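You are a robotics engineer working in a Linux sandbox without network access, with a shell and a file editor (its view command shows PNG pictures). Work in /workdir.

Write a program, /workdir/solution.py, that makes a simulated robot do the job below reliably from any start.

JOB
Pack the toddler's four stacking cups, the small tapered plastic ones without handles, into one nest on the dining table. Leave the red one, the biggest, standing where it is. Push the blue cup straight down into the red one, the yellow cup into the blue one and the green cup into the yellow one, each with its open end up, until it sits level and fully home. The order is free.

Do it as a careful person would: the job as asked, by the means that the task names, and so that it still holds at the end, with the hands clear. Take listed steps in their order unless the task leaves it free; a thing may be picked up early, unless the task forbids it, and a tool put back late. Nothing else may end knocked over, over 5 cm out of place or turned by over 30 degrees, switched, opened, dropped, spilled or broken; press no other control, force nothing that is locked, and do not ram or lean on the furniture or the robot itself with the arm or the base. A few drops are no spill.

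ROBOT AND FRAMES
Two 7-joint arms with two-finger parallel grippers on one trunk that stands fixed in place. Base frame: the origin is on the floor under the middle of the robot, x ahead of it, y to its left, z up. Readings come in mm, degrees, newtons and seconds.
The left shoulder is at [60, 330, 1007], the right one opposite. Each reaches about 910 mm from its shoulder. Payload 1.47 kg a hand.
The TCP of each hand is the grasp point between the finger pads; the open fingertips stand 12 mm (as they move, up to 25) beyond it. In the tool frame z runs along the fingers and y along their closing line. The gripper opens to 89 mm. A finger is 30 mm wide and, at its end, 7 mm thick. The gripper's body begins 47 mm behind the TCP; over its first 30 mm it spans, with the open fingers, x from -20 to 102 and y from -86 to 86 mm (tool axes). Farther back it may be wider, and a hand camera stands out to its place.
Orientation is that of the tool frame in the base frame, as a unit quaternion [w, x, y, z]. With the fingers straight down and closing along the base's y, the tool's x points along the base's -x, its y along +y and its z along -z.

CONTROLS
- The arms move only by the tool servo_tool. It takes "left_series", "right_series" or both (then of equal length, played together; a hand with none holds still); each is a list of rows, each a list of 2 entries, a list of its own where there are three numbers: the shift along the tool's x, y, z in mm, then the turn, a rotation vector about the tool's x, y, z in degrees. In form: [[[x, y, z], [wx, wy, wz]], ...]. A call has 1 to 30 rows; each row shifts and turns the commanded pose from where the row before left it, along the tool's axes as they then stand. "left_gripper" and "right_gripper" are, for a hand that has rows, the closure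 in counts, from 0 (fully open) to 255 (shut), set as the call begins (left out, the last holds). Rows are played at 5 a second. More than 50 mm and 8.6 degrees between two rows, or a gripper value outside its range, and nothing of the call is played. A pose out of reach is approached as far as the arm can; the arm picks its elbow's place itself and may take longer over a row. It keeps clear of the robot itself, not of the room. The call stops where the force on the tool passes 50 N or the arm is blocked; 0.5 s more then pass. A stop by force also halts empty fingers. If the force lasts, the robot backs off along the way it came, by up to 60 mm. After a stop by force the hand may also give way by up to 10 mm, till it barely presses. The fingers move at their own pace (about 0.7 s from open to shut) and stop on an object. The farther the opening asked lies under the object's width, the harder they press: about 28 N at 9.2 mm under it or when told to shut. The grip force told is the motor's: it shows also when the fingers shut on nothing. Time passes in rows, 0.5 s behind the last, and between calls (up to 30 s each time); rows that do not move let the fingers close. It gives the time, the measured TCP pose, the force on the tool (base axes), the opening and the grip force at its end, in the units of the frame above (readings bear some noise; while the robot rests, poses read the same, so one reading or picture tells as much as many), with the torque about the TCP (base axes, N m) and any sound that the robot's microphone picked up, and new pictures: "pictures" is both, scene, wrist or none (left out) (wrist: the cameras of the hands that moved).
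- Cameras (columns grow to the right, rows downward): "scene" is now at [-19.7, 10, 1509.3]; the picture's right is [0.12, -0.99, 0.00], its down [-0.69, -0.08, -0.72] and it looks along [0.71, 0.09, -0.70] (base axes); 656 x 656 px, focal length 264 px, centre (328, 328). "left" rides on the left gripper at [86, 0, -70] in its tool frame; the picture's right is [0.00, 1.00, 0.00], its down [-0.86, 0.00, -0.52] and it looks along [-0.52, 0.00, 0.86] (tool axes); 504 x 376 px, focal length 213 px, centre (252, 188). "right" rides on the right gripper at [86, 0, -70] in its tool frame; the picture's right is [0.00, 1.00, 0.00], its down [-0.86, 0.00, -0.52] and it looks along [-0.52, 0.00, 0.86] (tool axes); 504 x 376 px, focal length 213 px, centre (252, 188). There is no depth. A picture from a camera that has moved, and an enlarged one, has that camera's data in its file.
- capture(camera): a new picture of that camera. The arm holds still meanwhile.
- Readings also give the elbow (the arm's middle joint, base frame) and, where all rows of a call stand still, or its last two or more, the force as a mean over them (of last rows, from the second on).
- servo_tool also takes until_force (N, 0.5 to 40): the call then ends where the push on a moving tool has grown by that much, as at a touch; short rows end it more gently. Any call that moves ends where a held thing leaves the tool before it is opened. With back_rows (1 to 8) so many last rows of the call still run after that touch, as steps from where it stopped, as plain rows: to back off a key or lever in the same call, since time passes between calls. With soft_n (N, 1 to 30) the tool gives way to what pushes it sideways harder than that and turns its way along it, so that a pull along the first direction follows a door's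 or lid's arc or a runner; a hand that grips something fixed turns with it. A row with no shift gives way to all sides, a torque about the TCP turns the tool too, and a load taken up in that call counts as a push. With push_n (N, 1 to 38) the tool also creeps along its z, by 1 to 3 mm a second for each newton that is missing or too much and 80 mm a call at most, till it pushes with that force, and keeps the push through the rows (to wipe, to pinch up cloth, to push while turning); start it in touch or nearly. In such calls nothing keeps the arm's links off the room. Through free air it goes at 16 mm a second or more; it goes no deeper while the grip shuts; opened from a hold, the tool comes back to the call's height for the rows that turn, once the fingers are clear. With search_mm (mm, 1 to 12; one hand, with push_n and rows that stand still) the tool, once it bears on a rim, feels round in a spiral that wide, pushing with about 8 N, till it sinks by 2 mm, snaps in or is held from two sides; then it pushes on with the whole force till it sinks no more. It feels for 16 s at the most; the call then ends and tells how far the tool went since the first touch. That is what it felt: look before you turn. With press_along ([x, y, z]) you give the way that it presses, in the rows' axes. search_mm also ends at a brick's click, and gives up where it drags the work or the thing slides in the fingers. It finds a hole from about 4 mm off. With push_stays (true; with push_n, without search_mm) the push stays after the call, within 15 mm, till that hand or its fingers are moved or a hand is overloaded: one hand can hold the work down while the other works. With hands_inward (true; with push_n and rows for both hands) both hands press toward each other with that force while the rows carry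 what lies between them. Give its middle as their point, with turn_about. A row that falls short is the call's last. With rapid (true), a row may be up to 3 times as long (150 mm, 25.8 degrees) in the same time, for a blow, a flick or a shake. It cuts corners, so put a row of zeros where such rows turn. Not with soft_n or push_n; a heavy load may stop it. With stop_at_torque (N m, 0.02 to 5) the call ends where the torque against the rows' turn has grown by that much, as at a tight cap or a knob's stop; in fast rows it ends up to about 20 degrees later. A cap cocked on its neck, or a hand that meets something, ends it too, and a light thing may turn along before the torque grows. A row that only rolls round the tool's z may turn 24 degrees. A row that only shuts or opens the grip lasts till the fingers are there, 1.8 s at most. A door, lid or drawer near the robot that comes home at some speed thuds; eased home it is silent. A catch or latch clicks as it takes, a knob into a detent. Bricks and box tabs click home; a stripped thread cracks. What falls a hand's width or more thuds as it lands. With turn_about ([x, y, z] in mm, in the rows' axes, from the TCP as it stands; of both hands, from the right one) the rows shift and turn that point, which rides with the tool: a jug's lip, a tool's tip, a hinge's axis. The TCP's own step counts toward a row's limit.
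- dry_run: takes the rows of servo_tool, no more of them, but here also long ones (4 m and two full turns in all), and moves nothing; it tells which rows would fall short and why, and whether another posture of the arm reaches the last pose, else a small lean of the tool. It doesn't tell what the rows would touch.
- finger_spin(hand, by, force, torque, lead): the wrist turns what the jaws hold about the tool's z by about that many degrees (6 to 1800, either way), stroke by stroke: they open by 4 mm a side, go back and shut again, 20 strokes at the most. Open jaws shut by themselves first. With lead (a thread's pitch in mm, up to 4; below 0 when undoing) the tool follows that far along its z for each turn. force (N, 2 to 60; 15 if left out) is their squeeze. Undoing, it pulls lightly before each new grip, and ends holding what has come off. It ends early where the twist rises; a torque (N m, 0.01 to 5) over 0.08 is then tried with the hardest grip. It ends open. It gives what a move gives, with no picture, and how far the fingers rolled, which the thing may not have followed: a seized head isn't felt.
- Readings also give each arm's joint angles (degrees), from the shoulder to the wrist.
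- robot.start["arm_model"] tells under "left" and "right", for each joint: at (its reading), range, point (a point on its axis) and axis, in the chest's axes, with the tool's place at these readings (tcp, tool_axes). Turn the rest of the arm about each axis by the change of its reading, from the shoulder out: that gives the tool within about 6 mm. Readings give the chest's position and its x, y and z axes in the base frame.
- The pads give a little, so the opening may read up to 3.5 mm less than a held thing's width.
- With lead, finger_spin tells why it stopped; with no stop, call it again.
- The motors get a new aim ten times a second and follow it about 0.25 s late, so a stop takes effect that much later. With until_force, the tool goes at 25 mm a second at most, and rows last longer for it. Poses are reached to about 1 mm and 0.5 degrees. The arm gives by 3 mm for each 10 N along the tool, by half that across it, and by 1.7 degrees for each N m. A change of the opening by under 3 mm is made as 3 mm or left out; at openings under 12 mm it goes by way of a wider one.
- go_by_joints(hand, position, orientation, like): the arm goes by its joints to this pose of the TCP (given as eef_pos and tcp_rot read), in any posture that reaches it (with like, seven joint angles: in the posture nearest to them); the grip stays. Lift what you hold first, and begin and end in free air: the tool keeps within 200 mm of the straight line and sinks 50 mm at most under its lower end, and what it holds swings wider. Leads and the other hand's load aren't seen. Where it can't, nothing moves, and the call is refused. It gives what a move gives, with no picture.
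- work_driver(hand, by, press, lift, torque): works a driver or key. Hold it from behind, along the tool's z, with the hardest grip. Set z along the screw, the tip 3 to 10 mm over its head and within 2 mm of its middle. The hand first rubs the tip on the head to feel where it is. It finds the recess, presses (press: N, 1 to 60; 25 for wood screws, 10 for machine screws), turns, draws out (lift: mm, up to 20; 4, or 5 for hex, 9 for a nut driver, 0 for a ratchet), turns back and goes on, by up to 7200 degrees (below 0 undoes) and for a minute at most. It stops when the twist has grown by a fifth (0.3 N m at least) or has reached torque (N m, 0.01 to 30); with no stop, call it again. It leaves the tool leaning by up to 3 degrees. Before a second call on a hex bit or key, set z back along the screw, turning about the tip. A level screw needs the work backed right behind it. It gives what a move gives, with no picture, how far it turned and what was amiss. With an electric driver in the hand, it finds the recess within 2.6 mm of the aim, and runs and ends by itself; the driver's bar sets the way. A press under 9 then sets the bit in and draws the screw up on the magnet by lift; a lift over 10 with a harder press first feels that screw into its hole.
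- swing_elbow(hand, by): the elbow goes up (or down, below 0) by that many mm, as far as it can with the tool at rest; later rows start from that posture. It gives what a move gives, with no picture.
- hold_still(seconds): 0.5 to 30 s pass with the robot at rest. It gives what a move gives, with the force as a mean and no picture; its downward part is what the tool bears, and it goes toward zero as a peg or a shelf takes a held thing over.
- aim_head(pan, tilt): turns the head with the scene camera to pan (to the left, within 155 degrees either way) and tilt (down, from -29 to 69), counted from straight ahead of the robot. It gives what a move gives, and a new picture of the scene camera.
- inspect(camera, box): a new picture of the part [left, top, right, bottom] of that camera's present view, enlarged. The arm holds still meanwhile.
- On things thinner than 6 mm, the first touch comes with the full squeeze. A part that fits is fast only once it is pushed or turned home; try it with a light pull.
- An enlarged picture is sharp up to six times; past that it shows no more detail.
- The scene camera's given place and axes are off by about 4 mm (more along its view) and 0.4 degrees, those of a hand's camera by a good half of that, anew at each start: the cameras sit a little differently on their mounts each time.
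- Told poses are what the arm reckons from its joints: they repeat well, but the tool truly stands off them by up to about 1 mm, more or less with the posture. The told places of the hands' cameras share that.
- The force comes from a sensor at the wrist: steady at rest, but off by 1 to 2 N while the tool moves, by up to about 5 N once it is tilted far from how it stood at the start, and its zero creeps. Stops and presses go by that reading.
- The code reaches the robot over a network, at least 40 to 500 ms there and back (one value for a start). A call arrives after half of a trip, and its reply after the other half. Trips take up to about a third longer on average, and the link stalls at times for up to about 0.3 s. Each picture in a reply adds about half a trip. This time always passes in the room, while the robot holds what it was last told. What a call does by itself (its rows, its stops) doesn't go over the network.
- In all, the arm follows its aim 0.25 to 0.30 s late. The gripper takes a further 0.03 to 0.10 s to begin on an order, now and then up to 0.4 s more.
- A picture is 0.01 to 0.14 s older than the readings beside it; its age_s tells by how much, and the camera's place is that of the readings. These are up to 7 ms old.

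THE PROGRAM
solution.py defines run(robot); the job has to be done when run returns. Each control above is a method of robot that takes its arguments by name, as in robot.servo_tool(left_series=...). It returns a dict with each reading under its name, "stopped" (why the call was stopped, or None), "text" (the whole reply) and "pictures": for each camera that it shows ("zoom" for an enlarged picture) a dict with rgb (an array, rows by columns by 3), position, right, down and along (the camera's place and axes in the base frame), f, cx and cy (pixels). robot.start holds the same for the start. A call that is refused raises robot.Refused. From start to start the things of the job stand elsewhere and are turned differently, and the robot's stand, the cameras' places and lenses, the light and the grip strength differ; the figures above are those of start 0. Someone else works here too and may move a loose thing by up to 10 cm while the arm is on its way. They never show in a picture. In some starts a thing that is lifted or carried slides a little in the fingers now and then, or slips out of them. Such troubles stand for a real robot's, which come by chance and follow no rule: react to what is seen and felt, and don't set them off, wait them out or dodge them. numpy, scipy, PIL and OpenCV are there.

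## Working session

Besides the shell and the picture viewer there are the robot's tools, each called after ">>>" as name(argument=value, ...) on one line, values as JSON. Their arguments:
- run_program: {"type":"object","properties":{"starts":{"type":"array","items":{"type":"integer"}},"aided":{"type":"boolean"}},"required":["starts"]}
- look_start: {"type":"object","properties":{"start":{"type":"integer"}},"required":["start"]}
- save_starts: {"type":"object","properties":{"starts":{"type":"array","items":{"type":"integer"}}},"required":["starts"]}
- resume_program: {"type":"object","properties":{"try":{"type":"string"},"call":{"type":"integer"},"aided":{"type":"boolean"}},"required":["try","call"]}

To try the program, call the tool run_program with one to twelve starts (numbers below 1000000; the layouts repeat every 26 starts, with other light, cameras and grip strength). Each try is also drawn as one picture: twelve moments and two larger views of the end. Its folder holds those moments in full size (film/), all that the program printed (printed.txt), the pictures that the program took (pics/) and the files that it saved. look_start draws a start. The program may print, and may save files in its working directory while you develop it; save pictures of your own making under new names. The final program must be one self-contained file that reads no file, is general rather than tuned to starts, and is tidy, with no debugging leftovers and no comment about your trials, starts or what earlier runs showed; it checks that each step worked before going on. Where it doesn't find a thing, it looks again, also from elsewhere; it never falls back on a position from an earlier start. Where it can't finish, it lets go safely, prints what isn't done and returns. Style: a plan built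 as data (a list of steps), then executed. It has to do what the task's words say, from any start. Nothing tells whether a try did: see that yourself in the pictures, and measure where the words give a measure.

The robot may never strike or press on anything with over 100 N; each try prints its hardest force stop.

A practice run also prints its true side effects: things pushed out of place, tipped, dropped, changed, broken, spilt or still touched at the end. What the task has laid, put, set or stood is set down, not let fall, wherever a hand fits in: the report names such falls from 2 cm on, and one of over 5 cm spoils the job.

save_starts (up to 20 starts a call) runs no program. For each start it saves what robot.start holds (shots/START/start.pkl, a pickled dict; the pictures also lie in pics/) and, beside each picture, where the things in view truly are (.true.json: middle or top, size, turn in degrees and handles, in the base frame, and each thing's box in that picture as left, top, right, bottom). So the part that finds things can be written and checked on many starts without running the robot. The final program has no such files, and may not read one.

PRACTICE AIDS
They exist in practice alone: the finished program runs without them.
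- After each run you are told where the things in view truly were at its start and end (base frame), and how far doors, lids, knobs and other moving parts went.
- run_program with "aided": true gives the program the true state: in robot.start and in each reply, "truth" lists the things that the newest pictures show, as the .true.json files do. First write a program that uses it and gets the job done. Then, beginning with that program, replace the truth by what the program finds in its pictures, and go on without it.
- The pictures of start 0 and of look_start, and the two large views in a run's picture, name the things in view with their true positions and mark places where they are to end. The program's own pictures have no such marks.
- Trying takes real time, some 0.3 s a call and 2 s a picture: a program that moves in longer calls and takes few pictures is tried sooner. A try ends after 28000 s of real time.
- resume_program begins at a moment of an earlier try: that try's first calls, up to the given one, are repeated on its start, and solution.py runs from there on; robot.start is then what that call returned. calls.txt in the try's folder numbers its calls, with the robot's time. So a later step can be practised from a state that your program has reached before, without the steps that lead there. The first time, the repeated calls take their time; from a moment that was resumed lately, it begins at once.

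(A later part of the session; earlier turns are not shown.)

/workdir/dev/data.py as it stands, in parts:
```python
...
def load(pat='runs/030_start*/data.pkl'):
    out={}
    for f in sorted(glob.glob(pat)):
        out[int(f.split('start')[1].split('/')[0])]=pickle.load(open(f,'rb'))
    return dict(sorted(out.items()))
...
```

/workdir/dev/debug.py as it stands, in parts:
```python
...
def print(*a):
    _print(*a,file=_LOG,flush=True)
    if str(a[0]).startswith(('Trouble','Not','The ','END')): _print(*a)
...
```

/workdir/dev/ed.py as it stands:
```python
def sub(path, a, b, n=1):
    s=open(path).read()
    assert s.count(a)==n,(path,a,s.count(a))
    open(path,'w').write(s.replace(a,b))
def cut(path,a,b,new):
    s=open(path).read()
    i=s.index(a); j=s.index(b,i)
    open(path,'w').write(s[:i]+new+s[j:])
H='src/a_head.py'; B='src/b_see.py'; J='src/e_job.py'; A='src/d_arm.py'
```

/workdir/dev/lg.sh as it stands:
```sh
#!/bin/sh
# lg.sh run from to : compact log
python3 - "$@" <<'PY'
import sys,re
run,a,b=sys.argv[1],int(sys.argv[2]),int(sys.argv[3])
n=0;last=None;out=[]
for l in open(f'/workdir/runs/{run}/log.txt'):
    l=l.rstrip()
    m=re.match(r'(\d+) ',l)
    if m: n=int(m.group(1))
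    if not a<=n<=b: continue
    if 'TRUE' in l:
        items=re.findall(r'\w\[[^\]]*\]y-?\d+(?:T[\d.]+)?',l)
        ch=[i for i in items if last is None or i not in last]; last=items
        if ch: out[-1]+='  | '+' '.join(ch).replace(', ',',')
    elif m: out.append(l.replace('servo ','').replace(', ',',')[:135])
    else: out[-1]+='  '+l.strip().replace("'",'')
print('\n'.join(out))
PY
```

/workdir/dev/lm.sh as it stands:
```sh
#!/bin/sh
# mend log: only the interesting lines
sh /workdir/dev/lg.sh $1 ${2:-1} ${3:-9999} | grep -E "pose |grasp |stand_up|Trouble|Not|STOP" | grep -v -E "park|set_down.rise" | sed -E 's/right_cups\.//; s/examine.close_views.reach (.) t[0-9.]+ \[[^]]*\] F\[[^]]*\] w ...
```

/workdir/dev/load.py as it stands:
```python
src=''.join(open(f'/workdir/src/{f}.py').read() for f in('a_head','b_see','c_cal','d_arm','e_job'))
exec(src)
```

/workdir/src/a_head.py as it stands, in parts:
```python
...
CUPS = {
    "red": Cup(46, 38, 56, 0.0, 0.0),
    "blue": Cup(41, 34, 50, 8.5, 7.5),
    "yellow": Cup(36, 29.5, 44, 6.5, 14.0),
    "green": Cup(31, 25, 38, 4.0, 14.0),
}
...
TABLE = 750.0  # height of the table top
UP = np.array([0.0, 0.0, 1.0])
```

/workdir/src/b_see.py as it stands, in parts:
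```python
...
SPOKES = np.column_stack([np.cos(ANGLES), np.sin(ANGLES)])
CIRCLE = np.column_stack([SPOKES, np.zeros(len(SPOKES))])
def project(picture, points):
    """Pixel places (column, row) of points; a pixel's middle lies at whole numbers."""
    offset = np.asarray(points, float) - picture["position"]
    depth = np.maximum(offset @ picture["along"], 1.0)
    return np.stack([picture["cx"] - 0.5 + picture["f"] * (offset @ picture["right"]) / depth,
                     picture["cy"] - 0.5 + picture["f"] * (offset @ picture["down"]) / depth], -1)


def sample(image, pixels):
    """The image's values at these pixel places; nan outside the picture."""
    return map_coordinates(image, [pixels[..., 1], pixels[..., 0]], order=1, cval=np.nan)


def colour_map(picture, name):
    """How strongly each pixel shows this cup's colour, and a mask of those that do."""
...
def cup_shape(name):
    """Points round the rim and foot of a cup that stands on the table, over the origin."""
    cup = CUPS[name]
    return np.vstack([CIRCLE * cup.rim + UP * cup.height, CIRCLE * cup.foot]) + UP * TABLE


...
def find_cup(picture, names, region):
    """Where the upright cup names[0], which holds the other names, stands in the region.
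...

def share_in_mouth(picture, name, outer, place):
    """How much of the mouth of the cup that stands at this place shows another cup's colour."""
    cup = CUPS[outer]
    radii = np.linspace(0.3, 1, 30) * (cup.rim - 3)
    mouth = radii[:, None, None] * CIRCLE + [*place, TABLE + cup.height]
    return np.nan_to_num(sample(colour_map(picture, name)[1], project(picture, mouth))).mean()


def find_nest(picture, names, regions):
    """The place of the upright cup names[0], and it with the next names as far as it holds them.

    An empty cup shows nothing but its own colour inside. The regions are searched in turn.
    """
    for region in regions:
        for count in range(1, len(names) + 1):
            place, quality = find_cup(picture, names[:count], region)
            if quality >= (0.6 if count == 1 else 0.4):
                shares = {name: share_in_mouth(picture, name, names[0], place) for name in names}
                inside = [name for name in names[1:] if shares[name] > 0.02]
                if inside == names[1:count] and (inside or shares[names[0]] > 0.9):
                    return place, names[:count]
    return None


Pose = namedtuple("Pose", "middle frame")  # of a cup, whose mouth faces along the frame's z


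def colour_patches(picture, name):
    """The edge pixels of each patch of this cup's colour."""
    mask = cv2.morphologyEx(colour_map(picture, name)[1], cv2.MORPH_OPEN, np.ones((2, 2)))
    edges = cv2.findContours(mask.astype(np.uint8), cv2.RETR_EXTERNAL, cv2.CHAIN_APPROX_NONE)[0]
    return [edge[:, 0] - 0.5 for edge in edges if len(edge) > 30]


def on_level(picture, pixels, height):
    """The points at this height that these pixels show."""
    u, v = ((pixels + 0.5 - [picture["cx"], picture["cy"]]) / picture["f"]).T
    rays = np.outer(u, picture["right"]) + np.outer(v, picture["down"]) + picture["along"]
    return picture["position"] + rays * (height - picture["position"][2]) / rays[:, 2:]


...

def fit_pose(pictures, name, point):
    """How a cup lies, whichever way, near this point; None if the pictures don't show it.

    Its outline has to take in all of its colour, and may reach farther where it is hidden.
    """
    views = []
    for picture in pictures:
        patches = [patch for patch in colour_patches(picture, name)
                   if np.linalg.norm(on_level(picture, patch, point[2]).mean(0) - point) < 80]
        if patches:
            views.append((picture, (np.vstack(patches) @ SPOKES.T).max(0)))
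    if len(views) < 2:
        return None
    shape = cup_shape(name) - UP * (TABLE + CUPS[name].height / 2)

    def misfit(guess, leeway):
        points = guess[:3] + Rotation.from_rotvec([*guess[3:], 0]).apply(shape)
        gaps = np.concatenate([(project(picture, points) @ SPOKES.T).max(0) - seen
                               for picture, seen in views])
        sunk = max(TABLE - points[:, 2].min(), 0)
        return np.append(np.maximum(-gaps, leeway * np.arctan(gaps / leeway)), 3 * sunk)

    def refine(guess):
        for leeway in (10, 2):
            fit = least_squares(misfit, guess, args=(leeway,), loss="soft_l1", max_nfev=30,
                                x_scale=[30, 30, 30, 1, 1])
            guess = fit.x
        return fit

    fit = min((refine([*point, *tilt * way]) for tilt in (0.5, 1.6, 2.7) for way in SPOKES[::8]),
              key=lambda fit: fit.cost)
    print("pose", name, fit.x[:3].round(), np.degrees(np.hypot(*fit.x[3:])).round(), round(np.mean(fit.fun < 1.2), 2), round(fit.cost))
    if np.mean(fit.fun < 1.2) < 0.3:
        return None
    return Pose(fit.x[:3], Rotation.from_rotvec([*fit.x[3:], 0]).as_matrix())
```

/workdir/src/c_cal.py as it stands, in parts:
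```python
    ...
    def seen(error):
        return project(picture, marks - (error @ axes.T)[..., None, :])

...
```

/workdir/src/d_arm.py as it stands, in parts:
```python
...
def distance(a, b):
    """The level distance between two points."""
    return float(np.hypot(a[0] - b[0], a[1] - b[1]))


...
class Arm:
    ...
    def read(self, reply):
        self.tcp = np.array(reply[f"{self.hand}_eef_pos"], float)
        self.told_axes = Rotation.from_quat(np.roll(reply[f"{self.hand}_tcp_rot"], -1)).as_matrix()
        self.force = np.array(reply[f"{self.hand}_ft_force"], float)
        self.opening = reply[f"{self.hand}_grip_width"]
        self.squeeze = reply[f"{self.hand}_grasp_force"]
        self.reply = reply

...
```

```bash
cd /workdir && sh dev/lg.sh 074_start147 156 168 | cut -c1-250; for s in 150; do echo == $s; cat runs/074_start$s/printed.txt; sh dev/lm.sh 074_start$s | cut -c1-230 | head -70; done
```

```text
156 right_cups.stand_up.reach r t319.0 [663.0,-37.4,924.4] F[-0.2,-0.1,-0.3] w73.5 g27.8  | b[661,-36,921]y-66T180 r[854,167,778]y53 y[606,106,772]y129 g[792,50,769]y-134  Trouble: it found no way there; nothing moved.
158 recover.set_down r t321.4 [608.0,101.9,879.8] F[0.1,-0.4,-0.1] w73.2 g27.3  | b[606,104,875]y-66T178
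159 recover.set_down.lower r t324.8 [608.1,102.2,823.4] F[0.2,-0.1,0.5] w73.2 g27.9 TOUCH  | b[606,104,819]y-66T179
160 recover.set_down.let_go r t326.5 [608.2,101.0,823.9] F[-0.3,-0.2,0.1] w78.8 g0.0  | b[607,101,817]y-64T170 y[606,107,772]y129
161 recover.set_down.rise.reach r t327.7 [602.4,97.2,879.9] F[-0.3,-0.8,-0.2] w78.8 g0.0  | b[508,3,789]y-23T31 y[607,108,772]y129
162 survey.park r t330.8 [466.7,-175.7,979.9] F[-0.3,-0.2,0.3] w78.8 g0.1 ['heard: thud']  | b[-534,285,25]y6T180
163 go_by survey.park.swing r t333.4 [330.4,-449.4,1079.7] F[0.5,0.1,0.8] w78.8 g0.1 J[-29.9,-51.8,-1.0,144.7,9.9,70.0,-32.8]
164 aim_h survey.<genexpr>.views
165 inspe survey.<genexpr>.views  see [red] [850.6 169.4] 1.0  see [blue] None 0.0  see [blue, yellow] None 0.0  see [blue, yellow, green] None 0.0  see [blue] None 0.0  see [blue, yellow] [593.3 109.3] 0.73  see [green] [787.2  52.1] 1.0
166 press_down.push_points.approach.reach r t339.6 [593.8,110.1,879.5] F[0.1,-0.2,0.2] w88.7 g0.0  see [blue, yellow] None 0.0  Trouble: the blue cup isnt where it was.
167 right_cups.examine.park r t342.2 [461.7,-169.0,980.7] F[0.2,0.0,0.2] w88.7 g0.1
168 go_by right_cups.examine.park.swing r t344.1 [329.6,-449.6,1079.6] F[0.7,0.1,0.3] w88.7 g0.1 J[-30.0,-52.0,-1.1,144.9,10.1,69.9,-32
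== 150
Not: inject drop yellow 0.6 left 41
Trouble: the yellow cup isn't in the fingers.
Trouble: the yellow cup isn't where it was.
Trouble: the yellow cup isn't in the fingers.
Trouble: the yellow cup isn't where it was.
Trouble: the yellow cup isn't in the fingers.
Trouble: no upright yellow cup is in sight.
Trouble: the left arm didn't arrive: stopped in row 5 (left hand): the held thing left the tool; the commanded pose is now the measured one.
Trouble: the left arm didn't arrive: stopped in row 1 (left hand): the held thing left the tool; the commanded pose is now the measured one.
Not: inject drop blue 0.38 left 70
Trouble: the blue cup isn't in the fingers.
Trouble: the blue cup isn't where it was.
Trouble: the left arm didn't arrive: stopped in row 5 (left hand): the held thing left the tool; the commanded pose is now the measured one.
Trouble: the left arm didn't arrive: stopped in row 5 (left hand): the held thing left the tool; the commanded pose is now the measured one.
The four cups are nested and pressed home.
END
13 put_into._inj_carry.carry.reach l t26.6 [691.8,20.3,870.6] F[-0.1,0.4,-0.5] w68.0 g22.5  | y[690,22,841]y34  Not: inject drop yellow 0.6 left 41
14 put_into._inj_carry.reach l t28.3 [693.8,11.6,871.4] F[0.4,-0.2,-0.5] w88.8 g0.1  Trouble: the yellow cup isnt in the fingers.
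25 put_into.pick.approach.reach l t45.7 [656.1,133.5,879.4] F[0.2,0.3,-0.1] w88.8 g0.0  see [green] [544.3 102.6] 0.81  see [yellow] [667.  129.4] 0.42  Trouble: the yellow cup isnt where it was.
32 view r  pose blue [696. -22. 775.] 1.0 0.9 27
37 view l  pose yellow [661. 133. 774.] 184.0 0.92 33
40 view l  pose green [543. 103. 768.] 0.0 0.97 15  grasp yellow [662.8, 130.26, 781.32] [[0.57, -0.79, -0.2], [-0.77, -0.61, 0.21], [-0.29, 0.04, -0.96]] 60
41 go_by stand_up.swing l t83.6 [657.0,136.4,921.2] F[0.3,0.0,-0.2] w88.4 g0.1 J[22.4,55.2,-4.3,40.1,-3.8,100.0,-33.4]
42 stand_up.set_fingers l t85.2 [657.0,136.3,921.2] F[0.1,-0.1,0.1] w88.8 g0.1
43 stand_up l t91.4 [663.0,131.2,781.4] F[0.3,0.0,0.3] w88.4 g0.1
44 stand_up.set_fingers l t93.4 [662.9,131.0,782.2] F[0.4,0.0,0.5] w64.4 g23.4  | y[661,132,772]y-29T180
45 stand_up.reach l t94.3 [663.0,129.1,785.8] F[0.1,0.3,-0.2] w64.4 g22.9  | y[661,130,776]y-29T180
46 stand_up.reach l t96.5 [654.1,132.4,923.9] F[0.1,0.4,-0.5] w64.4 g22.8  | y[652,134,914]y-29T180
47 go_by stand_up.swing l t100.0 [691.9,136.0,925.1] F[0.2,-0.1,-1.1] w62.0 g23.1 J[22.4,26.4,-6.8,124.9,-3.9,-31.0,5.6]  | y[708,131,919]y37T107  Trouble: the yellow cup isnt in the fingers.
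53 put_into.pick.approach.reach l t112.7 [539.1,191.5,880.3] F[0.3,-0.2,-0.4] w88.8 g0.1  see [green] [544.2 103.1] 0.98  see [yellow] [545.1 187.6] 0.48  Trouble: the yellow cup isnt where it was.
60 view r  pose blue [696. -22. 775.] 1.0 0.9 28
65 view l  pose yellow [534. 185. 800.] 156.0 0.41 242
68 view l  pose green [543. 103. 768.] 0.0 0.99 14  grasp yellow [539.65, 192.14, 790.67] [[0.6, 0.77, -0.2], [0.75, -0.63, -0.2], [-0.28, -0.03, -0.96]] 60
69 go_by stand_up.swing l t147.6 [543.5,189.4,930.2] F[0.7,-0.3,-0.3] w88.8 g0.1 J[27.7,16.5,-19.5,102.4,19.1,73.4,52.0]
70 stand_up.set_fingers l t149.1 [543.5,189.4,930.2] F[0.6,-0.3,-0.3] w88.8 g0.0
71 stand_up l t155.4 [539.2,192.6,790.1] F[0.3,-0.1,-0.5] w88.8 g0.1
72 stand_up.set_fingers l t157.4 [539.4,192.6,791.0] F[0.7,-0.1,1.6] w65.2 g22.9  | y[542,197,772]y-5T180
73 stand_up.reach l t158.5 [545.6,200.6,794.8] F[0.5,-0.2,-1.1] w65.2 g23.1  | y[548,205,775]y-5T180
74 stand_up.reach l t160.6 [545.3,201.4,924.5] F[0.2,0.0,-1.0] w64.0 g22.8  | y[548,207,904]y-8T179
75 go_by stand_up.swing l t163.7 [691.8,137.0,924.2] F[0.5,-0.2,-0.8] w64.0 g23.2 J[22.5,26.8,-7.1,125.0,-4.5,-32.0,6.1]  | y[712,131,925]y-102T103  Trouble: the yellow cup isnt in the fingers.
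87 survey.<genexpr>.views r t188.7 [659.6,-69.9,980.0] F[-0.3,0.2,0.1] w88.8 g0.1  see [yellow] None 0.0  see [yellow, green] None 0.0  see [yellow] None 0.0  see [yellow, green] None 0.0  Trouble: no upright yellow cup is in sigh
93 view r  pose blue [696. -22. 775.] 1.0 0.91 25
98 view l  pose yellow [561. 194. 784.] 85.0 0.69 152
101 view l  pose green [543. 103. 768.] 0.0 0.98 15  grasp yellow [539.39, 195.29, 788.92] [[0.58, -0.03, 0.82], [0.01, -1.0, -0.04], [0.82, 0.03, -0.58]] -10
102 go_by stand_up.swing l t222.2 [539.6,199.8,928.3] F[0.4,0.3,-1.0] w88.8 g0.0 J[-70.3,-23.9,87.2,157.5,-6.4,-29.1,34.8]
103 stand_up.set_fingers l t223.8 [539.7,199.9,928.5] F[0.4,0.3,-1.0] w88.8 g0.1
104 stand_up l t230.1 [539.9,195.9,787.9] F[0.1,-0.1,-0.6] w88.8 g0.1
105 stand_up.set_fingers l t232.0 [539.8,195.6,788.0] F[0.1,-0.3,-0.2] w66.4 g22.9  | y[565,195,782]y-89T87
106 stand_up.reach l t233.4 [514.4,196.3,792.0] F[0.3,0.2,-0.7] w66.4 g22.8  | y[539,196,786]y-89T87
107 stand_up.reach l t235.5 [514.6,196.3,923.9] F[0.2,0.1,-1.2] w66.4 g22.5  | y[540,196,918]y-89T86
108 go_by stand_up.swing l t239.1 [670.8,193.5,925.1] F[0.3,0.1,-0.3] w66.4 g23.2 J[12.7,44.6,-0.2,57.8,0.2,87.8,0.2]  | y[676,193,900]y-82T22
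109 stand_up.set_down.lower l t245.0 [670.2,193.7,806.5] F[0.3,-0.1,0.6] w66.4 g22.7 TOUCH  | y[675,193,781]y-82T22
110 stand_up.set_down.let_go l t246.9 [670.2,193.7,806.5] F[0.3,0.0,0.3] w88.8 g0.1  | y[683,190,772]y-77
118 view r  pose blue [696. -22. 775.] 1.0 0.92 27
123 view l  pose yellow [681. 190. 772.] 1.0 0.96 23
126 view l  pose green [543. 103. 768.] 0.0 0.96 18
137 convey._inj_carry.carry.reach l t302.2 [693.6,102.9,815.8] F[0.4,-0.1,-0.6] w56.8 g0.1 STOP stopped in row 5 (left hand): the held   | y[691,140,772]y-83  Trouble: the left arm didnt arrive: stopped in row 5 (left hand): the h
150 convey._inj_carry.carry.reach l t326.1 [693.8,135.1,816.2] F[0.0,0.3,-0.3] w56.4 g0.1 STOP stopped in row 1 (left hand): the held t  | y[694,145,772]y-88  Trouble: the left arm didnt arrive: stopped in row 1 (left hand): the h
216 put_into._inj_carry.carry.reach l t454.1 [806.9,19.0,890.1] F[0.3,0.2,-1.2] w75.6 g17.4  | b[808,20,852]y92T4 y[808,20,855]y-78T4 g[808,20,857]y92T4  Not: inject drop blue 0.38 left 70
217 put_into._inj_carry.reach l t455.9 [815.4,21.8,890.6] F[0.8,0.4,-0.8] w88.4 g0.2  | b[774,7,786]y107T87 r[876,43,778]y110 y[768,5,786]y-72T87 g[765,4,786]y107T87  Trouble: the blue cup isnt in the fingers.
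227 bring_near.pick.approach.reach l t476.8 [766.3,5.5,879.3] F[0.4,0.0,-0.2] w88.4 g0.0  see [red] [875.1  42.8] 0.83  see [blue, yellow, green] [761.9   2.6] 0.27  Trouble: the blue cup isnt where it was.
234 view l  pose blue [774.   8. 786.] 89.0 0.81 56  pose yellow [723.  -9. 799.] 63.0 0.31 124  pose green [762.   4. 787.] 91.0 0.41 113  grasp yellow [735.76, -1.96, 813.0] [[0.94, 0.28, 0.18], [0.31, -0.94, -0.14], [0.13, 0.19
235 go_by stand_up.swing l t494.0 [728.8,23.2,947.3] F[0.3,-0.8,-0.2] w88.4 g0.0 J[22.9,48.7,1.8,52.6,1.8,65.6,40.7]
236 stand_up.set_fingers l t495.5 [728.6,22.8,947.4] F[-0.2,0.4,-0.1] w88.4 g0.1
237 stand_up l t501.7 [736.0,-1.9,813.2] F[0.4,0.1,-0.4] w88.4 g0.1
238 stand_up.set_fingers l t508.1 [736.2,-1.7,813.8] F[0.3,-0.3,1.1] w69.2 g22.8  | b[776,6,786]y110T87 y[769,3,787]y-70T87 g[766,2,787]y109T87
239 stand_up.reach l t509.5 [756.7,6.6,824.3] F[0.3,0.2,-1.3] w69.2 g22.7  | b[797,14,797]y110T86 y[789,12,797]y-70T86 g[787,11,797]y109T86
240 stand_up.reach l t511.5 [746.4,11.2,924.9] F[0.1,0.2,-0.8] w69.2 g23.3  | b[787,18,897]y110T86 y[779,16,897]y-70T86 g[777,15,897]y110T86
241 go_by stand_up.swing l t514.5 [602.3,2.1,925.2] F[0.0,-0.2,-1.3] w69.2 g22.5 J[29.7,22.8,1.5,131.2,0.1,-33.8,-0.8] ['hea  | b[643,-22,939]y89T139 y[639,-19,933]y-101T139 g[808,-30,778]y159T86
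242 stand_up.set_down.lower l t519.9 [602.7,1.4,808.0] F[0.4,-0.1,-1.8] w68.8 g22.7  | b[644,-23,822]y90T139 y[639,-20,815]y-101T139 g[807,-28,778]y159T87
243 stand_up.set_down.lower l t522.0 [602.8,1.4,793.7] F[0.5,0.2,-1.3] w68.8 g23.2  | b[645,-23,807]y90T139 y[640,-20,801]y-101T139
244 stand_up.set_down.let_go l t523.8 [602.9,1.2,794.8] F[0.7,-0.1,-1.5] w88.4 g0.0  | b[681,-36,786]y62T87 y[659,-26,784]y-113T93
252 view r  pose blue [680. -39. 786.] 88.0 0.83 45  pose yellow [657. -30. 785.] 88.0 0.48 143
255 view r  pose green [805. -31. 778.] 85.0 0.75 51  grasp green [805.7, -15.72, 792.58] [[0.41, 0.8, 0.44], [0.91, -0.32, -0.26], [-0.07, 0.51, -0.86]] 60
258 go_by stand_up.swing l t554.4 [749.0,8.4,896.3] F[0.5,0.2,-0.8] w88.4 g0.0 J[48.7,49.0,-35.0,76.3,47.0,35.7,64.5]
259 stand_up.set_fingers l t556.7 [749.1,7.3,896.3] F[0.6,0.1,-0.9] w88.4 g0.0
260 stand_up l t562.3 [804.8,-15.8,793.2] F[0.0,-0.3,-0.9] w88.4 g0.2
261 stand_up.set_fingers l t564.2 [805.3,-15.7,793.0] F[0.2,0.0,-0.8] w60.4 g22.7  | g[808,-30,778]y157T86
262 stand_up.reach l t565.5 [813.0,7.3,796.4] F[0.1,-0.6,-1.2] w60.4 g22.5  | r[878,45,778]y110 g[816,-7,782]y157T86
263 stand_up.reach l t567.7 [813.2,8.5,925.2] F[0.6,0.7,-1.4] w60.4 g22.7  | r[878,46,778]y110 g[816,-6,910]y157T86
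264 go_by stand_up.swing l t570.9 [584.4,106.4,926.0] F[0.9,-0.1,-1.1] w60.4 g22.9 J[22.4,14.7,0.8,144.7,0.1,-39.4,-0.6]  | g[594,103,907]y76T22
265 stand_up.set_down.lower l t576.4 [585.3,106.6,805.5] F[0.4,-0.1,-1.0] w60.4 g22.4  | g[595,103,787]y76T22
266 stand_up.set_down.lower l t578.6 [586.2,106.2,795.9] F[0.5,0.4,-0.1] w60.4 g23.1 TOUCH  | g[596,103,777]y76T22
267 stand_up.set_down.let_go l t580.5 [585.2,106.9,795.8] F[0.1,0.1,-0.7] w88.8 g0.0  | g[582,104,769]y89
275 view r  pose blue [680. -39. 786.] 87.0 0.87 45  pose yellow [657. -29. 785.] 88.0 0.48 142
280 view l  pose green [580. 104. 768.] 0.0 0.94 22  grasp yellow [636.71, -19.69, 788.6] [[0.51, -0.42, 0.75], [-0.15, -0.9, -0.4], [0.85, 0.09, -0.53]] -10
```

```bash
cd /workdir && cat > /tmp/t2.py <<'EOF'
exec(open('dev/load.py').read())
import glob,pickle,json
def share_on_wall(picture,name,place):
    points=cup_shape(name)*[0.96,0.96,1]+[*place,0]
    return np.nan_to_num(sample(colour_map(picture,name)[1],project(picture,points))).mean()
out=[]
for d in sorted(glob.glob('runs/074_*')+glob.glob('runs/063_*')):
    try: S=pickle.load(open(d+'/seen.pkl','rb'))
    except Exception as e: print(d,e); continue
    n=0
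    for pic,names,region,truth,p,q in S:
        if len(names)<2 or p is None or q<0.25 or not truth: continue
        T={{92:'red',82:'blue',72:'yellow',62:'green'}.get(int(round(max(t['size'])))):t for t in truth if t['name']=='stacking cup'}
        t=T.get(names[0]); real=t is not None and distance(t['centre'],p)<22 and t['tilt']<10
        out.append((real,pic['rgb'].shape[0]!=376,share_on_wall(pic,names[0],p),q,names[0],d[5:]))
for real in (True,False):
    for head in (True,False):
        L=sorted(o[2:] for o in out if o[0]==real and o[1]==head)
        print(real,head,len(L),[(round(a,2),round(b,2),c,e) for a,b,c,e in (L[:6] if real else L[-6:])])
EOF
python3 /tmp/t2.py
```

```text
True True 98 [(np.float32(0.38), np.float64(0.83), 'red', '074_start145'), (np.float32(0.38), np.float64(0.83), 'red', '074_start145'), (np.float32(0.38), np.float64(0.83), 'red', '074_start145'), (np.float32(0.42), np.float64(0.5), 'red', '063_start112'), (np.float32(0.42), np.float64(0.5), 'red', '063_start112'), (np.float32(0.42), np.float64(0.5), 'red', '063_start112')]
True False 279 [(np.float32(0.14), np.float64(0.77), 'red', '074_start148'), (np.float32(0.17), np.float64(0.67), 'red', '074_start148'), (np.float32(0.29), np.float64(0.65), 'red', '063_start108'), (np.float32(0.3), np.float64(0.54), 'blue', '074_start150'), (np.float32(0.31), np.float64(0.65), 'red', '063_start114'), (np.float32(0.32), np.float64(0.56), 'blue', '074_start150')]
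False True 100 [(np.float32(0.85), np.float64(0.48), 'blue', '074_start146'), (np.float32(0.85), np.float64(0.48), 'blue', '074_start146'), (np.float32(0.86), np.float64(0.48), 'yellow', '074_start143'), (np.float32(0.86), np.float64(0.52), 'yellow', '074_start143'), (np.float32(0.86), np.float64(0.52), 'yellow', '074_start143'), (np.float32(0.86), np.float64(0.48), 'yellow', '074_start143')]
False False 54 [(np.float32(0.74), np.float64(0.52), 'blue', '074_start146'), (np.float32(0.74), np.float64(0.31), 'blue', '074_start145'), (np.float32(0.84), np.float64(0.54), 'yellow', '074_start143'), (np.float32(0.85), np.float64(0.56), 'yellow', '074_start143'), (np.float32(0.86), np.float64(0.56), 'yellow', '074_start143'), (np.float32(0.86), np.float64(0.58), 'yellow', '074_start143')]
```

```bash
cd /workdir && for s in 145 146; do echo == $s; cat runs/074_start$s/printed.txt; sh dev/lm.sh 074_start$s | grep -E "grasp|Trouble" | cut -c1-250 | head -30; done
```

```text
== 145
Not: inject drop yellow 0.54 left 49
Trouble: the yellow cup isn't in the fingers.
Trouble: the yellow cup isn't where it was.
Not: inject drop blue 0.69 left 30
Trouble: the blue cup isn't in the fingers.
Trouble: the fingers met something too soon.
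Trouble: the fingers can't get at the fallen yellow cup.
Trouble: the blue cup isn't where it was.
Trouble: the fingers can't get at the fallen yellow cup.
Trouble: no upright blue cup is in sight.
The four cups are nested and pressed home.
END
17 put_into._inj_carry.reach l t32.6 [600.6,-72.8,870.8] F[0.2,0.0,0.0] w88.8 g0.1  | y[712,11,772]y82T180  Trouble: the yellow cup isnt in the fingers.
24 put_into.pick.approach.reach l t45.1 [712.9,17.9,880.1] F[-0.1,-0.1,0.0] w88.8 g0.1  see [red] [829.2  14.3] 0.62  see [green] [568.   57.3] 1.0  see [yellow] [716.2   7.8] 0.44  Trouble: the yellow cup isnt where it was.
39 view l  pose green [565.  58. 769.] 2.0 0.95 23  grasp yellow [705.74, 7.74, 780.72] [[0.44, 0.59, 0.68], [0.32, -0.81, 0.5], [0.84, -0.0, -0.54]] -10
67 view l  pose green [565.  58. 770.] 5.0 0.9 25  grasp yellow [593.77, -28.02, 790.86] [[0.24, 0.53, 0.81], [0.5, -0.78, 0.37], [0.83, 0.32, -0.46]] -10
194 put_into._inj_carry.reach l t385.7 [809.4,2.6,889.9] F[-0.2,0.6,0.3] w88.8 g0.1  | b[798,-6,830]y117 r[829,16,778]y20 y[798,-6,834]y152 g[798,-5,838]y66T1  Trouble: the blue cup isnt in the fingers.
202 press_down.gauge.feel.lower l t402.4 [750.0,47.7,837.7] F[0.0,1.3,0.2] w0.0 g19.5 TOUCH  | b[726,14,786]y81T87 y[704,20,784]y71T93 g[678,24,780]y86T95  Trouble: the fingers met something too soon.
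213 view l  pose green [677.  24. 781.] 92.0 0.53 120  grasp green [654.99, 25.91, 784.64] [[0.46, -0.1, 0.88], [-0.11, -0.99, -0.06], [0.88, -0.07, -0.47]] -10
234 view l  pose green [595. 118. 770.] 5.0 0.91 28  grasp yellow [708.9, 12.35, 803.51] [[0.3, -0.95, 0.1], [-0.94, -0.31, -0.13], [0.15, -0.06, -0.99]] 60
238 stand_up l t486.1 [700.5,10.0,940.3] F[0.3,1.0,0.0] w88.8 g0.0  | b[730,16,786]y80T87 y[707,21,784]y71T93  Trouble: the fingers cant get at the fallen yellow cup.
246 press_down.push_points.approach.reach l t500.6 [706.9,23.7,880.6] F[0.1,0.7,0.3] w88.8 g0.0  see [red] [828.1  16.4] 0.52  see [green] [597.7 117.4] 1.0  see [blue, yellow] [719.7  17.1] 0.31  Trouble: the blue cup isnt where it was.
256 view l  pose green [595. 118. 770.] 5.0 0.92 25  grasp yellow [708.67, 12.38, 803.33] [[0.3, -0.95, 0.11], [-0.94, -0.31, -0.11], [0.14, -0.07, -0.99]] 60
260 stand_up l t533.6 [698.4,9.3,941.0] F[0.2,0.9,0.3] w88.8 g0.0  | b[729,15,786]y79T87 y[706,21,784]y70T93  Trouble: the fingers cant get at the fallen yellow cup.
279 view l  pose green [595. 118. 770.] 5.0 0.92 24  grasp yellow [685.29, 25.94, 785.62] [[0.54, -0.23, 0.81], [-0.08, -0.97, -0.22], [0.84, 0.05, -0.54]] -10
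303 view l  pose green [595. 118. 770.] 5.0 0.92 24  grasp blue [709.52, 15.93, 791.74] [[0.58, -0.15, 0.8], [-0.11, -0.99, -0.11], [0.81, -0.02, -0.59]] -10
== 146
Trouble: the yellow cup isn't in the fingers.
Not: inject drop green 0.47 left 51
Trouble: the green cup isn't in the fingers.
Trouble: the left arm didn't arrive: stopped in row 11 (left hand): the held thing left the tool; the commanded pose is now the measured one.
Trouble: it found no way there; nothing moved.
Trouble: the left arm didn't arrive: stopped in row 7 (left hand): the held thing left the tool; the commanded pose is now the measured one.
Not: inject drop blue 0.42 left 64
Trouble: the blue cup isn't in the fingers.
Trouble: no upright blue cup is in sight.
Trouble: the left arm didn't arrive: stopped in row 7 (left hand): the held thing left the tool; the commanded pose is now the measured one.
Trouble: no upright blue cup is in sight.
Trouble: the left arm didn't arrive: stopped in row 6 (left hand): the held thing left the tool; the commanded pose is now the measured one.
The four cups are nested and pressed home.
END
10 pick._inj_carry.carry.reach l t19.4 [560.3,202.1,817.6] F[-0.7,-0.1,-0.6] w71.6 g0.1  | y[557,203,788]y-64  Trouble: the yellow cup isnt in the fingers.
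71 put_into._inj_carry.reach l t138.4 [586.1,-35.5,867.3] F[-0.1,0.1,-0.4] w88.9 g0.0  | b[578,-83,775]y-169 y[578,-83,778]y-89 g[597,-17,769]y-119  Trouble: the green cup isnt in the fingers.
114 convey._inj_carry.carry.reach l t221.9 [758.2,30.6,830.2] F[-0.8,0.1,0.2] w65.5 g0.0 STOP stopped in row 11 (left hand): the held t  | b[736,20,775]y-140 y[736,20,778]y-60 g[736,20,779]y-95  Trouble: the left arm didnt arrive: stopped in row 11 (
158 convey._inj_carry.carry.reach l t303.7 [815.1,66.1,829.4] F[-0.9,0.0,0.3] w67.0 g0.0 STOP stopped in row 7 (left hand): the held th  | b[826,68,775]y-135 y[826,68,778]y-55 g[826,68,779]y-90  Trouble: the left arm didnt arrive: stopped in row 7 (l
216 put_into._inj_carry.reach l t409.9 [848.0,104.0,886.9] F[-0.7,0.0,0.2] w88.9 g0.1  | b[802,104,786]y-101T87 r[901,131,778]y-13 y[759,107,784]y-102T91 g[720,117,779]y-98T91  Trouble: the blue cup isnt in the fingers.
228 survey.<genexpr>.views r t435.2 [658.6,-70.2,982.0] F[-0.1,-0.4,0.6] w88.9 g0.1  see [blue] None 0.0  see [blue, yellow] None 0.0  see [blue, yellow, green] None 0.0  see [blue] [799.1 110.3] 0.33  see [blue, yellow] [799.1 110.3] 0.33  see [blue
237 view l  pose green [719. 116. 780.] 89.0 0.83 36  grasp green [697.39, 119.36, 785.03] [[0.5, -0.14, 0.85], [-0.1, -0.99, -0.11], [0.86, -0.03, -0.51]] -10
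261 view l  pose green [616.   9. 769.] 2.0 0.99 10  grasp yellow [733.21, 111.37, 786.65] [[0.52, -0.21, 0.83], [-0.08, -0.98, -0.19], [0.85, 0.03, -0.53]] -10
285 view l  pose green [616.   9. 769.] 1.0 0.99 16  grasp blue [777.74, 104.68, 791.55] [[0.59, -0.05, 0.81], [0.02, -1.0, -0.07], [0.81, 0.06, -0.59]] -10
291 stand_up.reach l t576.6 [753.6,105.7,917.9] F[-0.5,0.3,0.3] w56.5 g0.2 STOP stopped in row 7 (left hand): the held thing  Trouble: the left arm didnt arrive: stopped in row 7 (left hand): the held thing left the tool; the commanded pose is now th
303 survey.<genexpr>.views r t600.1 [659.0,-68.9,978.2] F[-1.0,-0.4,0.2] w88.9 g0.0  see [blue] None 0.0  see [blue, yellow] None 0.0  see [blue, yellow, green] None 0.0  see [blue] [680.6  88.8] 0.52  see [blue, yellow] [680.6  88.8] 0.52  see [blue
315 view l  pose green [616.  10. 769.] 1.0 0.99 11  grasp blue [679.7, 95.41, 778.48] [[0.73, -0.66, -0.16], [-0.66, -0.75, 0.08], [-0.17, 0.05, -0.98]] 60
341 view l  pose green [616.  10. 769.] 2.0 1.0 9  grasp blue [756.84, -85.83, 791.13] [[0.88, -0.47, 0.08], [-0.46, -0.8, 0.37], [-0.11, -0.36, -0.92]] 60
380 convey._inj_carry.carry.reach l t771.3 [689.1,68.8,819.3] F[-0.2,0.9,0.5] w56.9 g0.0 STOP stopped in row 6 (left hand): the held th  | y[677,118,772]y-86  Trouble: the left arm didnt arrive: stopped in row 6 (left hand): the held thing left the t
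```

```bash
cd /workdir && cat > /tmp/e1.py <<'EOF'
exec(open('dev/ed.py').read())
cut(B,'def share_in_mouth(','def find_nest(','''def share_shown(picture, mask, points):
    """The share of these points at which a mask of the picture is set."""
    return np.nan_to_num(sample(mask, project(picture, points))).mean()


def share_in_mouth(picture, name, outer, place):
    """How much of the mouth of the cup that stands at this place shows another cup's colour."""
    cup = CUPS[outer]
    radii = np.linspace(0.3, 1, 30) * (cup.rim - 3)
    mouth = radii[:, None, None] * CIRCLE + [*place, TABLE + cup.height]
    return share_shown(picture, colour_map(picture, name)[1], mouth)


''')
cut(B,'def find_nest(','Pose = namedtuple','''def find_nest(picture, names, regions):
    """The place of the upright cup names[0], and it with the next names as far as it holds them.

    An empty cup shows nothing but its own colour inside. The regions are searched in turn.
    """
    mask, wall = colour_map(picture, names[0])[1], cup_shape(names[0]) * [0.96, 0.96, 1]
    for region, count in product(regions, range(1, len(names) + 1)):
        place, quality = find_cup(picture, names[:count], region)
        if quality < (0.6 if count == 1 else 0.4):
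            continue
        shares = {name: share_in_mouth(picture, name, names[0], place) for name in names}
        inside = [name for name in names[1:] if shares[name] > 0.02]
        if (inside == names[1:count] and (inside or shares[names[0]] > 0.9)
                and share_shown(picture, mask, wall + [*place, 0]) > 0.1):
            return place, names[:count]
    return None


''')
s=open(B).read()
i=s.index('def fit_pose(')
s=s[:i]+'''def fit_pose(pictures, name, point):
    """How a cup lies, whichever way, near this point; None if the pictures don't show it.

    Its outline has to take in all of its colour, and may reach farther where cups hide it.
    """
    views = []
    for picture in pictures:
        patches = [patch for patch in colour_patches(picture, name)
                   if np.linalg.norm(on_level(picture, patch, point[2]).mean(0) - point) < 80]
        if patches:
            views.append((picture, (np.vstack(patches) @ SPOKES.T).max(0),
                          np.max([colour_map(picture, cup)[1] for cup in CUPS], 0)))
    if len(views) < 2:
        return None
    shape = cup_shape(name) - UP * (TABLE + CUPS[name].height / 2)

    def posed(guess, scale=1.0):
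        return guess[:3] + Rotation.from_rotvec([*guess[3:], 0]).apply(scale * shape)

    def misfit(guess, leeway):
        points = posed(guess)
        gaps = np.concatenate([(project(picture, points) @ SPOKES.T).max(0) - seen
                               for picture, seen, _ in views])
        sunk = max(TABLE - points[:, 2].min(), 0)
        return np.append(np.maximum(-gaps, leeway * np.arctan(gaps / leeway)), 3 * sunk)

    def refine(guess):
        for leeway in (10, 2):
            fit = least_squares(misfit, guess, args=(leeway,), loss="soft_l1", max_nfev=30,
                                x_scale=[30, 30, 30, 1, 1])
            guess = fit.x
        return fit

    def badness(fit):
        covered = [share_shown(picture, cups, posed(fit.x, 0.9)) for picture, _, cups in views]
        return fit.cost - 600 * np.mean(covered)

    fits = [refine([*point, *tilt * way]) for tilt in (0.5, 1.6, 2.7) for way in SPOKES[::8]]
    fit = min(fits, key=badness)
    print("pose", name, fit.x[:3].round(), np.degrees(np.hypot(*fit.x[3:])).round(), round(np.mean(fit.fun < 1.2), 2), round(fit.cost), round((fit.cost - badness(fit)) / 600, 2))
    if np.mean(fit.fun < 1.2) < 0.3:
        return None
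    return Pose(fit.x[:3], Rotation.from_rotvec([*fit.x[3:], 0]).as_matrix())
'''
open(B,'w').write(s)
EOF
python3 /tmp/e1.py
cat > /tmp/t3.py <<'EOF'
exec(open('dev/load.py').read())
import glob,pickle,io,sys
from multiprocessing import Pool
jobs=[]
for d in sorted(glob.glob('runs/0[67]*_start*')):
    try: S=pickle.load(open(d+'/poses.pkl','rb'))
    except Exception as e: continue
    seen=set()
    for pics,name,point,truth in S:
        if not truth: continue
        T={{92:'red',82:'blue',72:'yellow',62:'green'}.get(int(round(max(t['size'])))):t for t in truth if t['name']=='stacking cup'}
        if name not in T: continue
        t=T[name]
        near=[n for n in T if n!=name and distance(T[n]['centre'],t['centre'])<60]
        key=(name,tuple(np.round(np.array(t['centre'])/4)),tuple(near))
        if key in seen or not near: continue
        seen.add(key); jobs.append((d[5:],pics,name,point,t,near))
def f(j):
    global print
    d,pics,name,point,t,near=j
    buf=[]
    print=lambda *a: buf.append(' '.join(map(str,a)))
    p=fit_pose(pics,name,point)
    e=None if p is None else round(float(np.linalg.norm(p.middle-t['centre'])))
    return f"{d} {''.join(buf)[5:]} | true {np.round(t['centre']).tolist()} T{t['tilt']} err {e} near {near}"
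with Pool(8) as P:
    for l in P.map(f,jobs): sys.stdout.write(l+'\n')
EOF
nproc; time python3 /tmp/t3.py
```

```text
2
070_start134 blue [745.   8. 786.] 87.0 0.91 38 0.96 | true [746.0, 7.0, 786.0] T87 err 1 near ['yellow']
070_start134 yellow [716.  11. 784.] 105.0 0.42 166 0.97 | true [716.0, 10.0, 784.0] T92 err 1 near ['blue', 'green']
070_start134 green [670.  16. 778.] 83.0 0.77 54 1.0 | true [672.0, 15.0, 778.0] T87 err 2 near ['yellow']
070_start134 yellow [715.  11. 783.] 95.0 0.41 161 0.96 | true [716.0, 10.0, 784.0] T92 err 2 near ['blue']
070_start134 blue [746.   8. 786.] 88.0 0.92 36 0.97 | true [747.0, 7.0, 786.0] T87 err 1 near ['yellow']
070_start134 yellow [716.  12. 784.] 98.0 0.42 160 0.95 | true [716.0, 11.0, 784.0] T92 err 1 near ['blue']
071_start132 blue [ 649. -106.  790.] 152.0 0.46 122 0.87 | true [653.0, -107.0, 775.0] T0 err 16 near ['yellow', 'green']
071_start132 yellow [ 653. -107.  785.] 159.0 0.35 188 0.98 | true [653.0, -107.0, 778.0] T0 err 7 near ['blue', 'green']
071_start132 green [ 651. -107.  807.] 33.0 0.92 28 1.0 | true [653.0, -107.0, 807.0] T31 err 2 near ['blue', 'yellow']
071_start132 blue [ 654. -102.  783.] 36.0 0.63 96 0.81 | true [651.0, -104.0, 775.0] T0 err 9 near ['yellow']
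071_start132 yellow [ 651. -104.  774.] 4.0 0.87 35 0.98 | true [651.0, -104.0, 778.0] T0 err 4 near ['blue']
072_start133 blue [634.  -3. 789.] 167.0 0.5 123 0.9 | true [637.0, -1.0, 775.0] T0 err 15 near ['yellow', 'green']
072_start133 yellow [637.  -1. 775.] 3.0 0.59 96 0.98 | true [637.0, -1.0, 778.0] T0 err 3 near ['blue', 'green']
072_start133 green [653.  21. 819.] 2.0 0.97 17 0.99 | true [655.0, 21.0, 819.0] T0 err 2 near ['blue', 'yellow']
072_start133 blue [633.  -0. 794.] 153.0 0.57 103 0.77 | true [637.0, -1.0, 775.0] T0 err 19 near ['yellow']
072_start133 yellow [636.  -1. 775.] 3.0 0.86 35 0.91 | true [637.0, -1.0, 778.0] T0 err 3 near ['blue']
073_start14 blue [726. -22. 787.] 89.0 0.88 41 0.98 | true [726.0, -22.0, 786.0] T87 err 2 near ['yellow']
073_start14 yellow [716. -55. 786.] 90.0 0.5 123 0.94 | true [718.0, -54.0, 784.0] T92 err 3 near ['blue', 'green']
073_start14 green [708. -90. 779.] 92.0 0.74 69 1.0 | true [708.0, -90.0, 779.0] T92 err 1 near ['yellow']
073_start14 blue [727. -10. 787.] 89.0 0.94 31 0.97 | true [727.0, -10.0, 786.0] T87 err 1 near ['yellow']
073_start14 yellow [706. -32. 786.] 92.0 0.52 129 0.98 | true [707.0, -31.0, 784.0] T92 err 2 near ['blue']
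074_start143 blue [570. -29. 775.] 3.0 0.95 26 1.0 | true [572.0, -28.0, 775.0] T0 err 2 near ['yellow']
074_start143 yellow [692.  79. 775.] 176.0 0.87 38 0.98 | true [612.0, 13.0, 841.0] T2 err 123 near ['blue']
074_start145 blue [726.  14. 788.] 87.0 0.94 25 0.99 | true [726.0, 14.0, 786.0] T87 err 2 near ['yellow', 'green']
074_start145 yellow [704.  19. 784.] 99.0 0.46 159 0.97 | true [704.0, 20.0, 784.0] T93 err 1 near ['blue', 'green']
074_start145 green [677.  24. 781.] 92.0 0.53 120 1.0 | true [678.0, 24.0, 780.0] T95 err 2 near ['blue', 'yellow']
074_start145 blue [729.  16. 788.] 88.0 0.94 23 0.99 | true [729.0, 16.0, 786.0] T87 err 2 near ['yellow']
074_start145 yellow [706.  24. 787.] 51.0 0.36 173 0.85 | true [707.0, 21.0, 784.0] T93 err 4 near ['blue']
074_start145 yellow [707.  21. 784.] 97.0 0.43 163 0.98 | true [706.0, 21.0, 784.0] T93 err 1 near ['blue']
074_start146 blue [801. 104. 788.] 87.0 0.97 24 0.95 | true [802.0, 104.0, 786.0] T87 err 2 near ['yellow']
074_start146 yellow [757. 106. 782.] 91.0 0.57 106 0.92 | true [759.0, 107.0, 784.0] T91 err 3 near ['blue', 'green']
074_start146 green [719. 116. 780.] 89.0 0.83 36 1.0 | true [720.0, 117.0, 779.0] T91 err 2 near ['yellow']
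074_start146 yellow [755. 107. 783.] 88.0 0.83 56 0.96 | true [757.0, 108.0, 784.0] T91 err 3 near ['blue']
074_start147 blue [714. 163. 787.] 85.0 0.91 31 0.94 | true [716.0, 163.0, 786.0] T87 err 2 near ['yellow', 'green']
074_start147  | true [713.0, 163.0, 787.0] T87 err None near ['blue', 'green']
074_start147 green [693. 166. 779.] 83.0 0.27 191 0.69 | true [706.0, 163.0, 786.0] T86 err None near ['blue', 'yellow']
074_start148 blue [724.  10. 788.] 85.0 0.91 28 0.87 | true [725.0, 10.0, 786.0] T87 err 2 near ['yellow', 'green']
074_start148  | true [723.0, 11.0, 786.0] T87 err None near ['blue', 'green']
074_start148 green [720.  12. 785.] 442.0 0.34 181 0.94 | true [720.0, 12.0, 786.0] T86 err 1 near ['blue', 'yellow']
074_start148 blue [603.  26. 794.] 154.0 0.57 102 0.78 | true [607.0, 25.0, 775.0] T0 err 20 near ['yellow', 'green']
074_start148 yellow [606.  25. 775.] 3.0 0.88 32 0.98 | true [607.0, 25.0, 778.0] T0 err 3 near ['blue', 'green']
074_start148 green [606.  25. 779.] 5.0 0.92 25 0.98 | true [607.0, 25.0, 780.0] T0 err 2 near ['blue', 'yellow']
074_start149 blue [635. -33. 774.] 0.0 0.99 9 0.61 | true [636.0, -32.0, 775.0] T0 err 2 near ['yellow']
074_start149 yellow [636. -33. 775.] 5.0 0.91 24 0.97 | true [636.0, -32.0, 778.0] T0 err 3 near ['blue']
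074_start149 blue [631. -27. 774.] 0.0 0.99 10 0.6 | true [632.0, -25.0, 775.0] T0 err 2 near ['yellow', 'green']
074_start149 yellow [633. -26. 774.] 5.0 0.88 27 0.97 | true [632.0, -25.0, 778.0] T0 err 4 near ['blue', 'green']
074_start149 green [633. -26. 776.] 4.0 0.84 35 1.0 | true [632.0, -25.0, 780.0] T0 err 4 near ['blue', 'yellow']
074_start149 blue [627. -24. 774.] 0.0 0.99 10 0.6 | true [627.0, -22.0, 775.0] T0 err 2 near ['yellow', 'green']
074_start149 yellow [628. -23. 774.] 5.0 0.89 27 0.98 | true [627.0, -22.0, 778.0] T0 err 4 near ['blue', 'green']
074_start149 green [628. -23. 776.] 4.0 0.86 34 1.0 | true [627.0, -22.0, 780.0] T0 err 4 near ['blue', 'yellow']
074_start149 blue [623. -35. 774.] 0.0 0.99 9 0.63 | true [623.0, -34.0, 775.0] T0 err 2 near ['yellow', 'green']
074_start149 yellow [624. -35. 775.] 5.0 0.88 29 0.98 | true [623.0, -34.0, 778.0] T0 err 3 near ['blue', 'green']
074_start149 green [624. -35. 777.] 4.0 0.84 38 1.0 | true [623.0, -34.0, 780.0] T0 err 4 near ['blue', 'yellow']
074_start149 blue [622. -48. 774.] 0.0 0.99 8 0.6 | true [622.0, -47.0, 775.0] T0 err 2 near ['yellow', 'green']
074_start149 yellow [623. -48. 775.] 5.0 0.88 28 0.97 | true [622.0, -47.0, 778.0] T0 err 4 near ['blue', 'green']
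074_start149 green [623. -48. 777.] 4.0 0.86 35 1.0 | true [622.0, -47.0, 780.0] T0 err 3 near ['blue', 'yellow']
074_start149 blue [625.  24. 793.] 154.0 0.58 97 0.74 | true [627.0, 22.0, 775.0] T0 err 18 near ['yellow', 'green']
074_start149 yellow [627.  24. 775.] 3.0 0.84 39 0.98 | true [627.0, 22.0, 778.0] T0 err 4 near ['blue', 'green']
074_start149 green [628.  24. 777.] 3.0 0.84 38 0.97 | true [627.0, 22.0, 780.0] T0 err 4 near ['blue', 'yellow']
074_start149 blue [616. -33. 774.] 0.0 0.99 10 0.6 | true [616.0, -31.0, 775.0] T0 err 2 near ['yellow', 'green']
074_start149 yellow [617. -33. 775.] 4.0 0.88 29 0.98 | true [616.0, -31.0, 778.0] T0 err 4 near ['blue', 'green']
074_start149 green [617. -33. 777.] 4.0 0.87 32 1.0 | true [616.0, -31.0, 780.0] T0 err 4 near ['blue', 'yellow']
074_start150 blue [696. -22. 775.] 1.0 0.9 27 1.0 | true [698.0, -19.0, 775.0] T0 err 4 near ['yellow']
074_start150 yellow [661. 133. 774.] 184.0 0.92 33 1.0 | true [690.0, 22.0, 841.0] T0 err 132 near ['blue']
074_start150 blue [774.   8. 786.] 89.0 0.81 56 0.92 | true [774.0, 7.0, 786.0] T87 err 1 near ['yellow', 'green']
074_start150 yellow [758.  -4. 786.] 89.0 0.34 125 0.72 | true [768.0, 5.0, 786.0] T87 err 13 near ['blue', 'green']
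074_start150 green [762.   4. 787.] 91.0 0.41 113 0.99 | true [765.0, 4.0, 786.0] T87 err 3 near ['blue', 'yellow']
074_start150 blue [680. -39. 786.] 88.0 0.83 45 0.98 | true [681.0, -36.0, 786.0] T87 err 3 near ['yellow']
074_start150 yellow [657. -30. 785.] 88.0 0.48 143 0.98 | true [659.0, -26.0, 784.0] T93 err 4 near ['blue']
real	0m22.421s
user	0m42.107s
sys	0m0.668s
```

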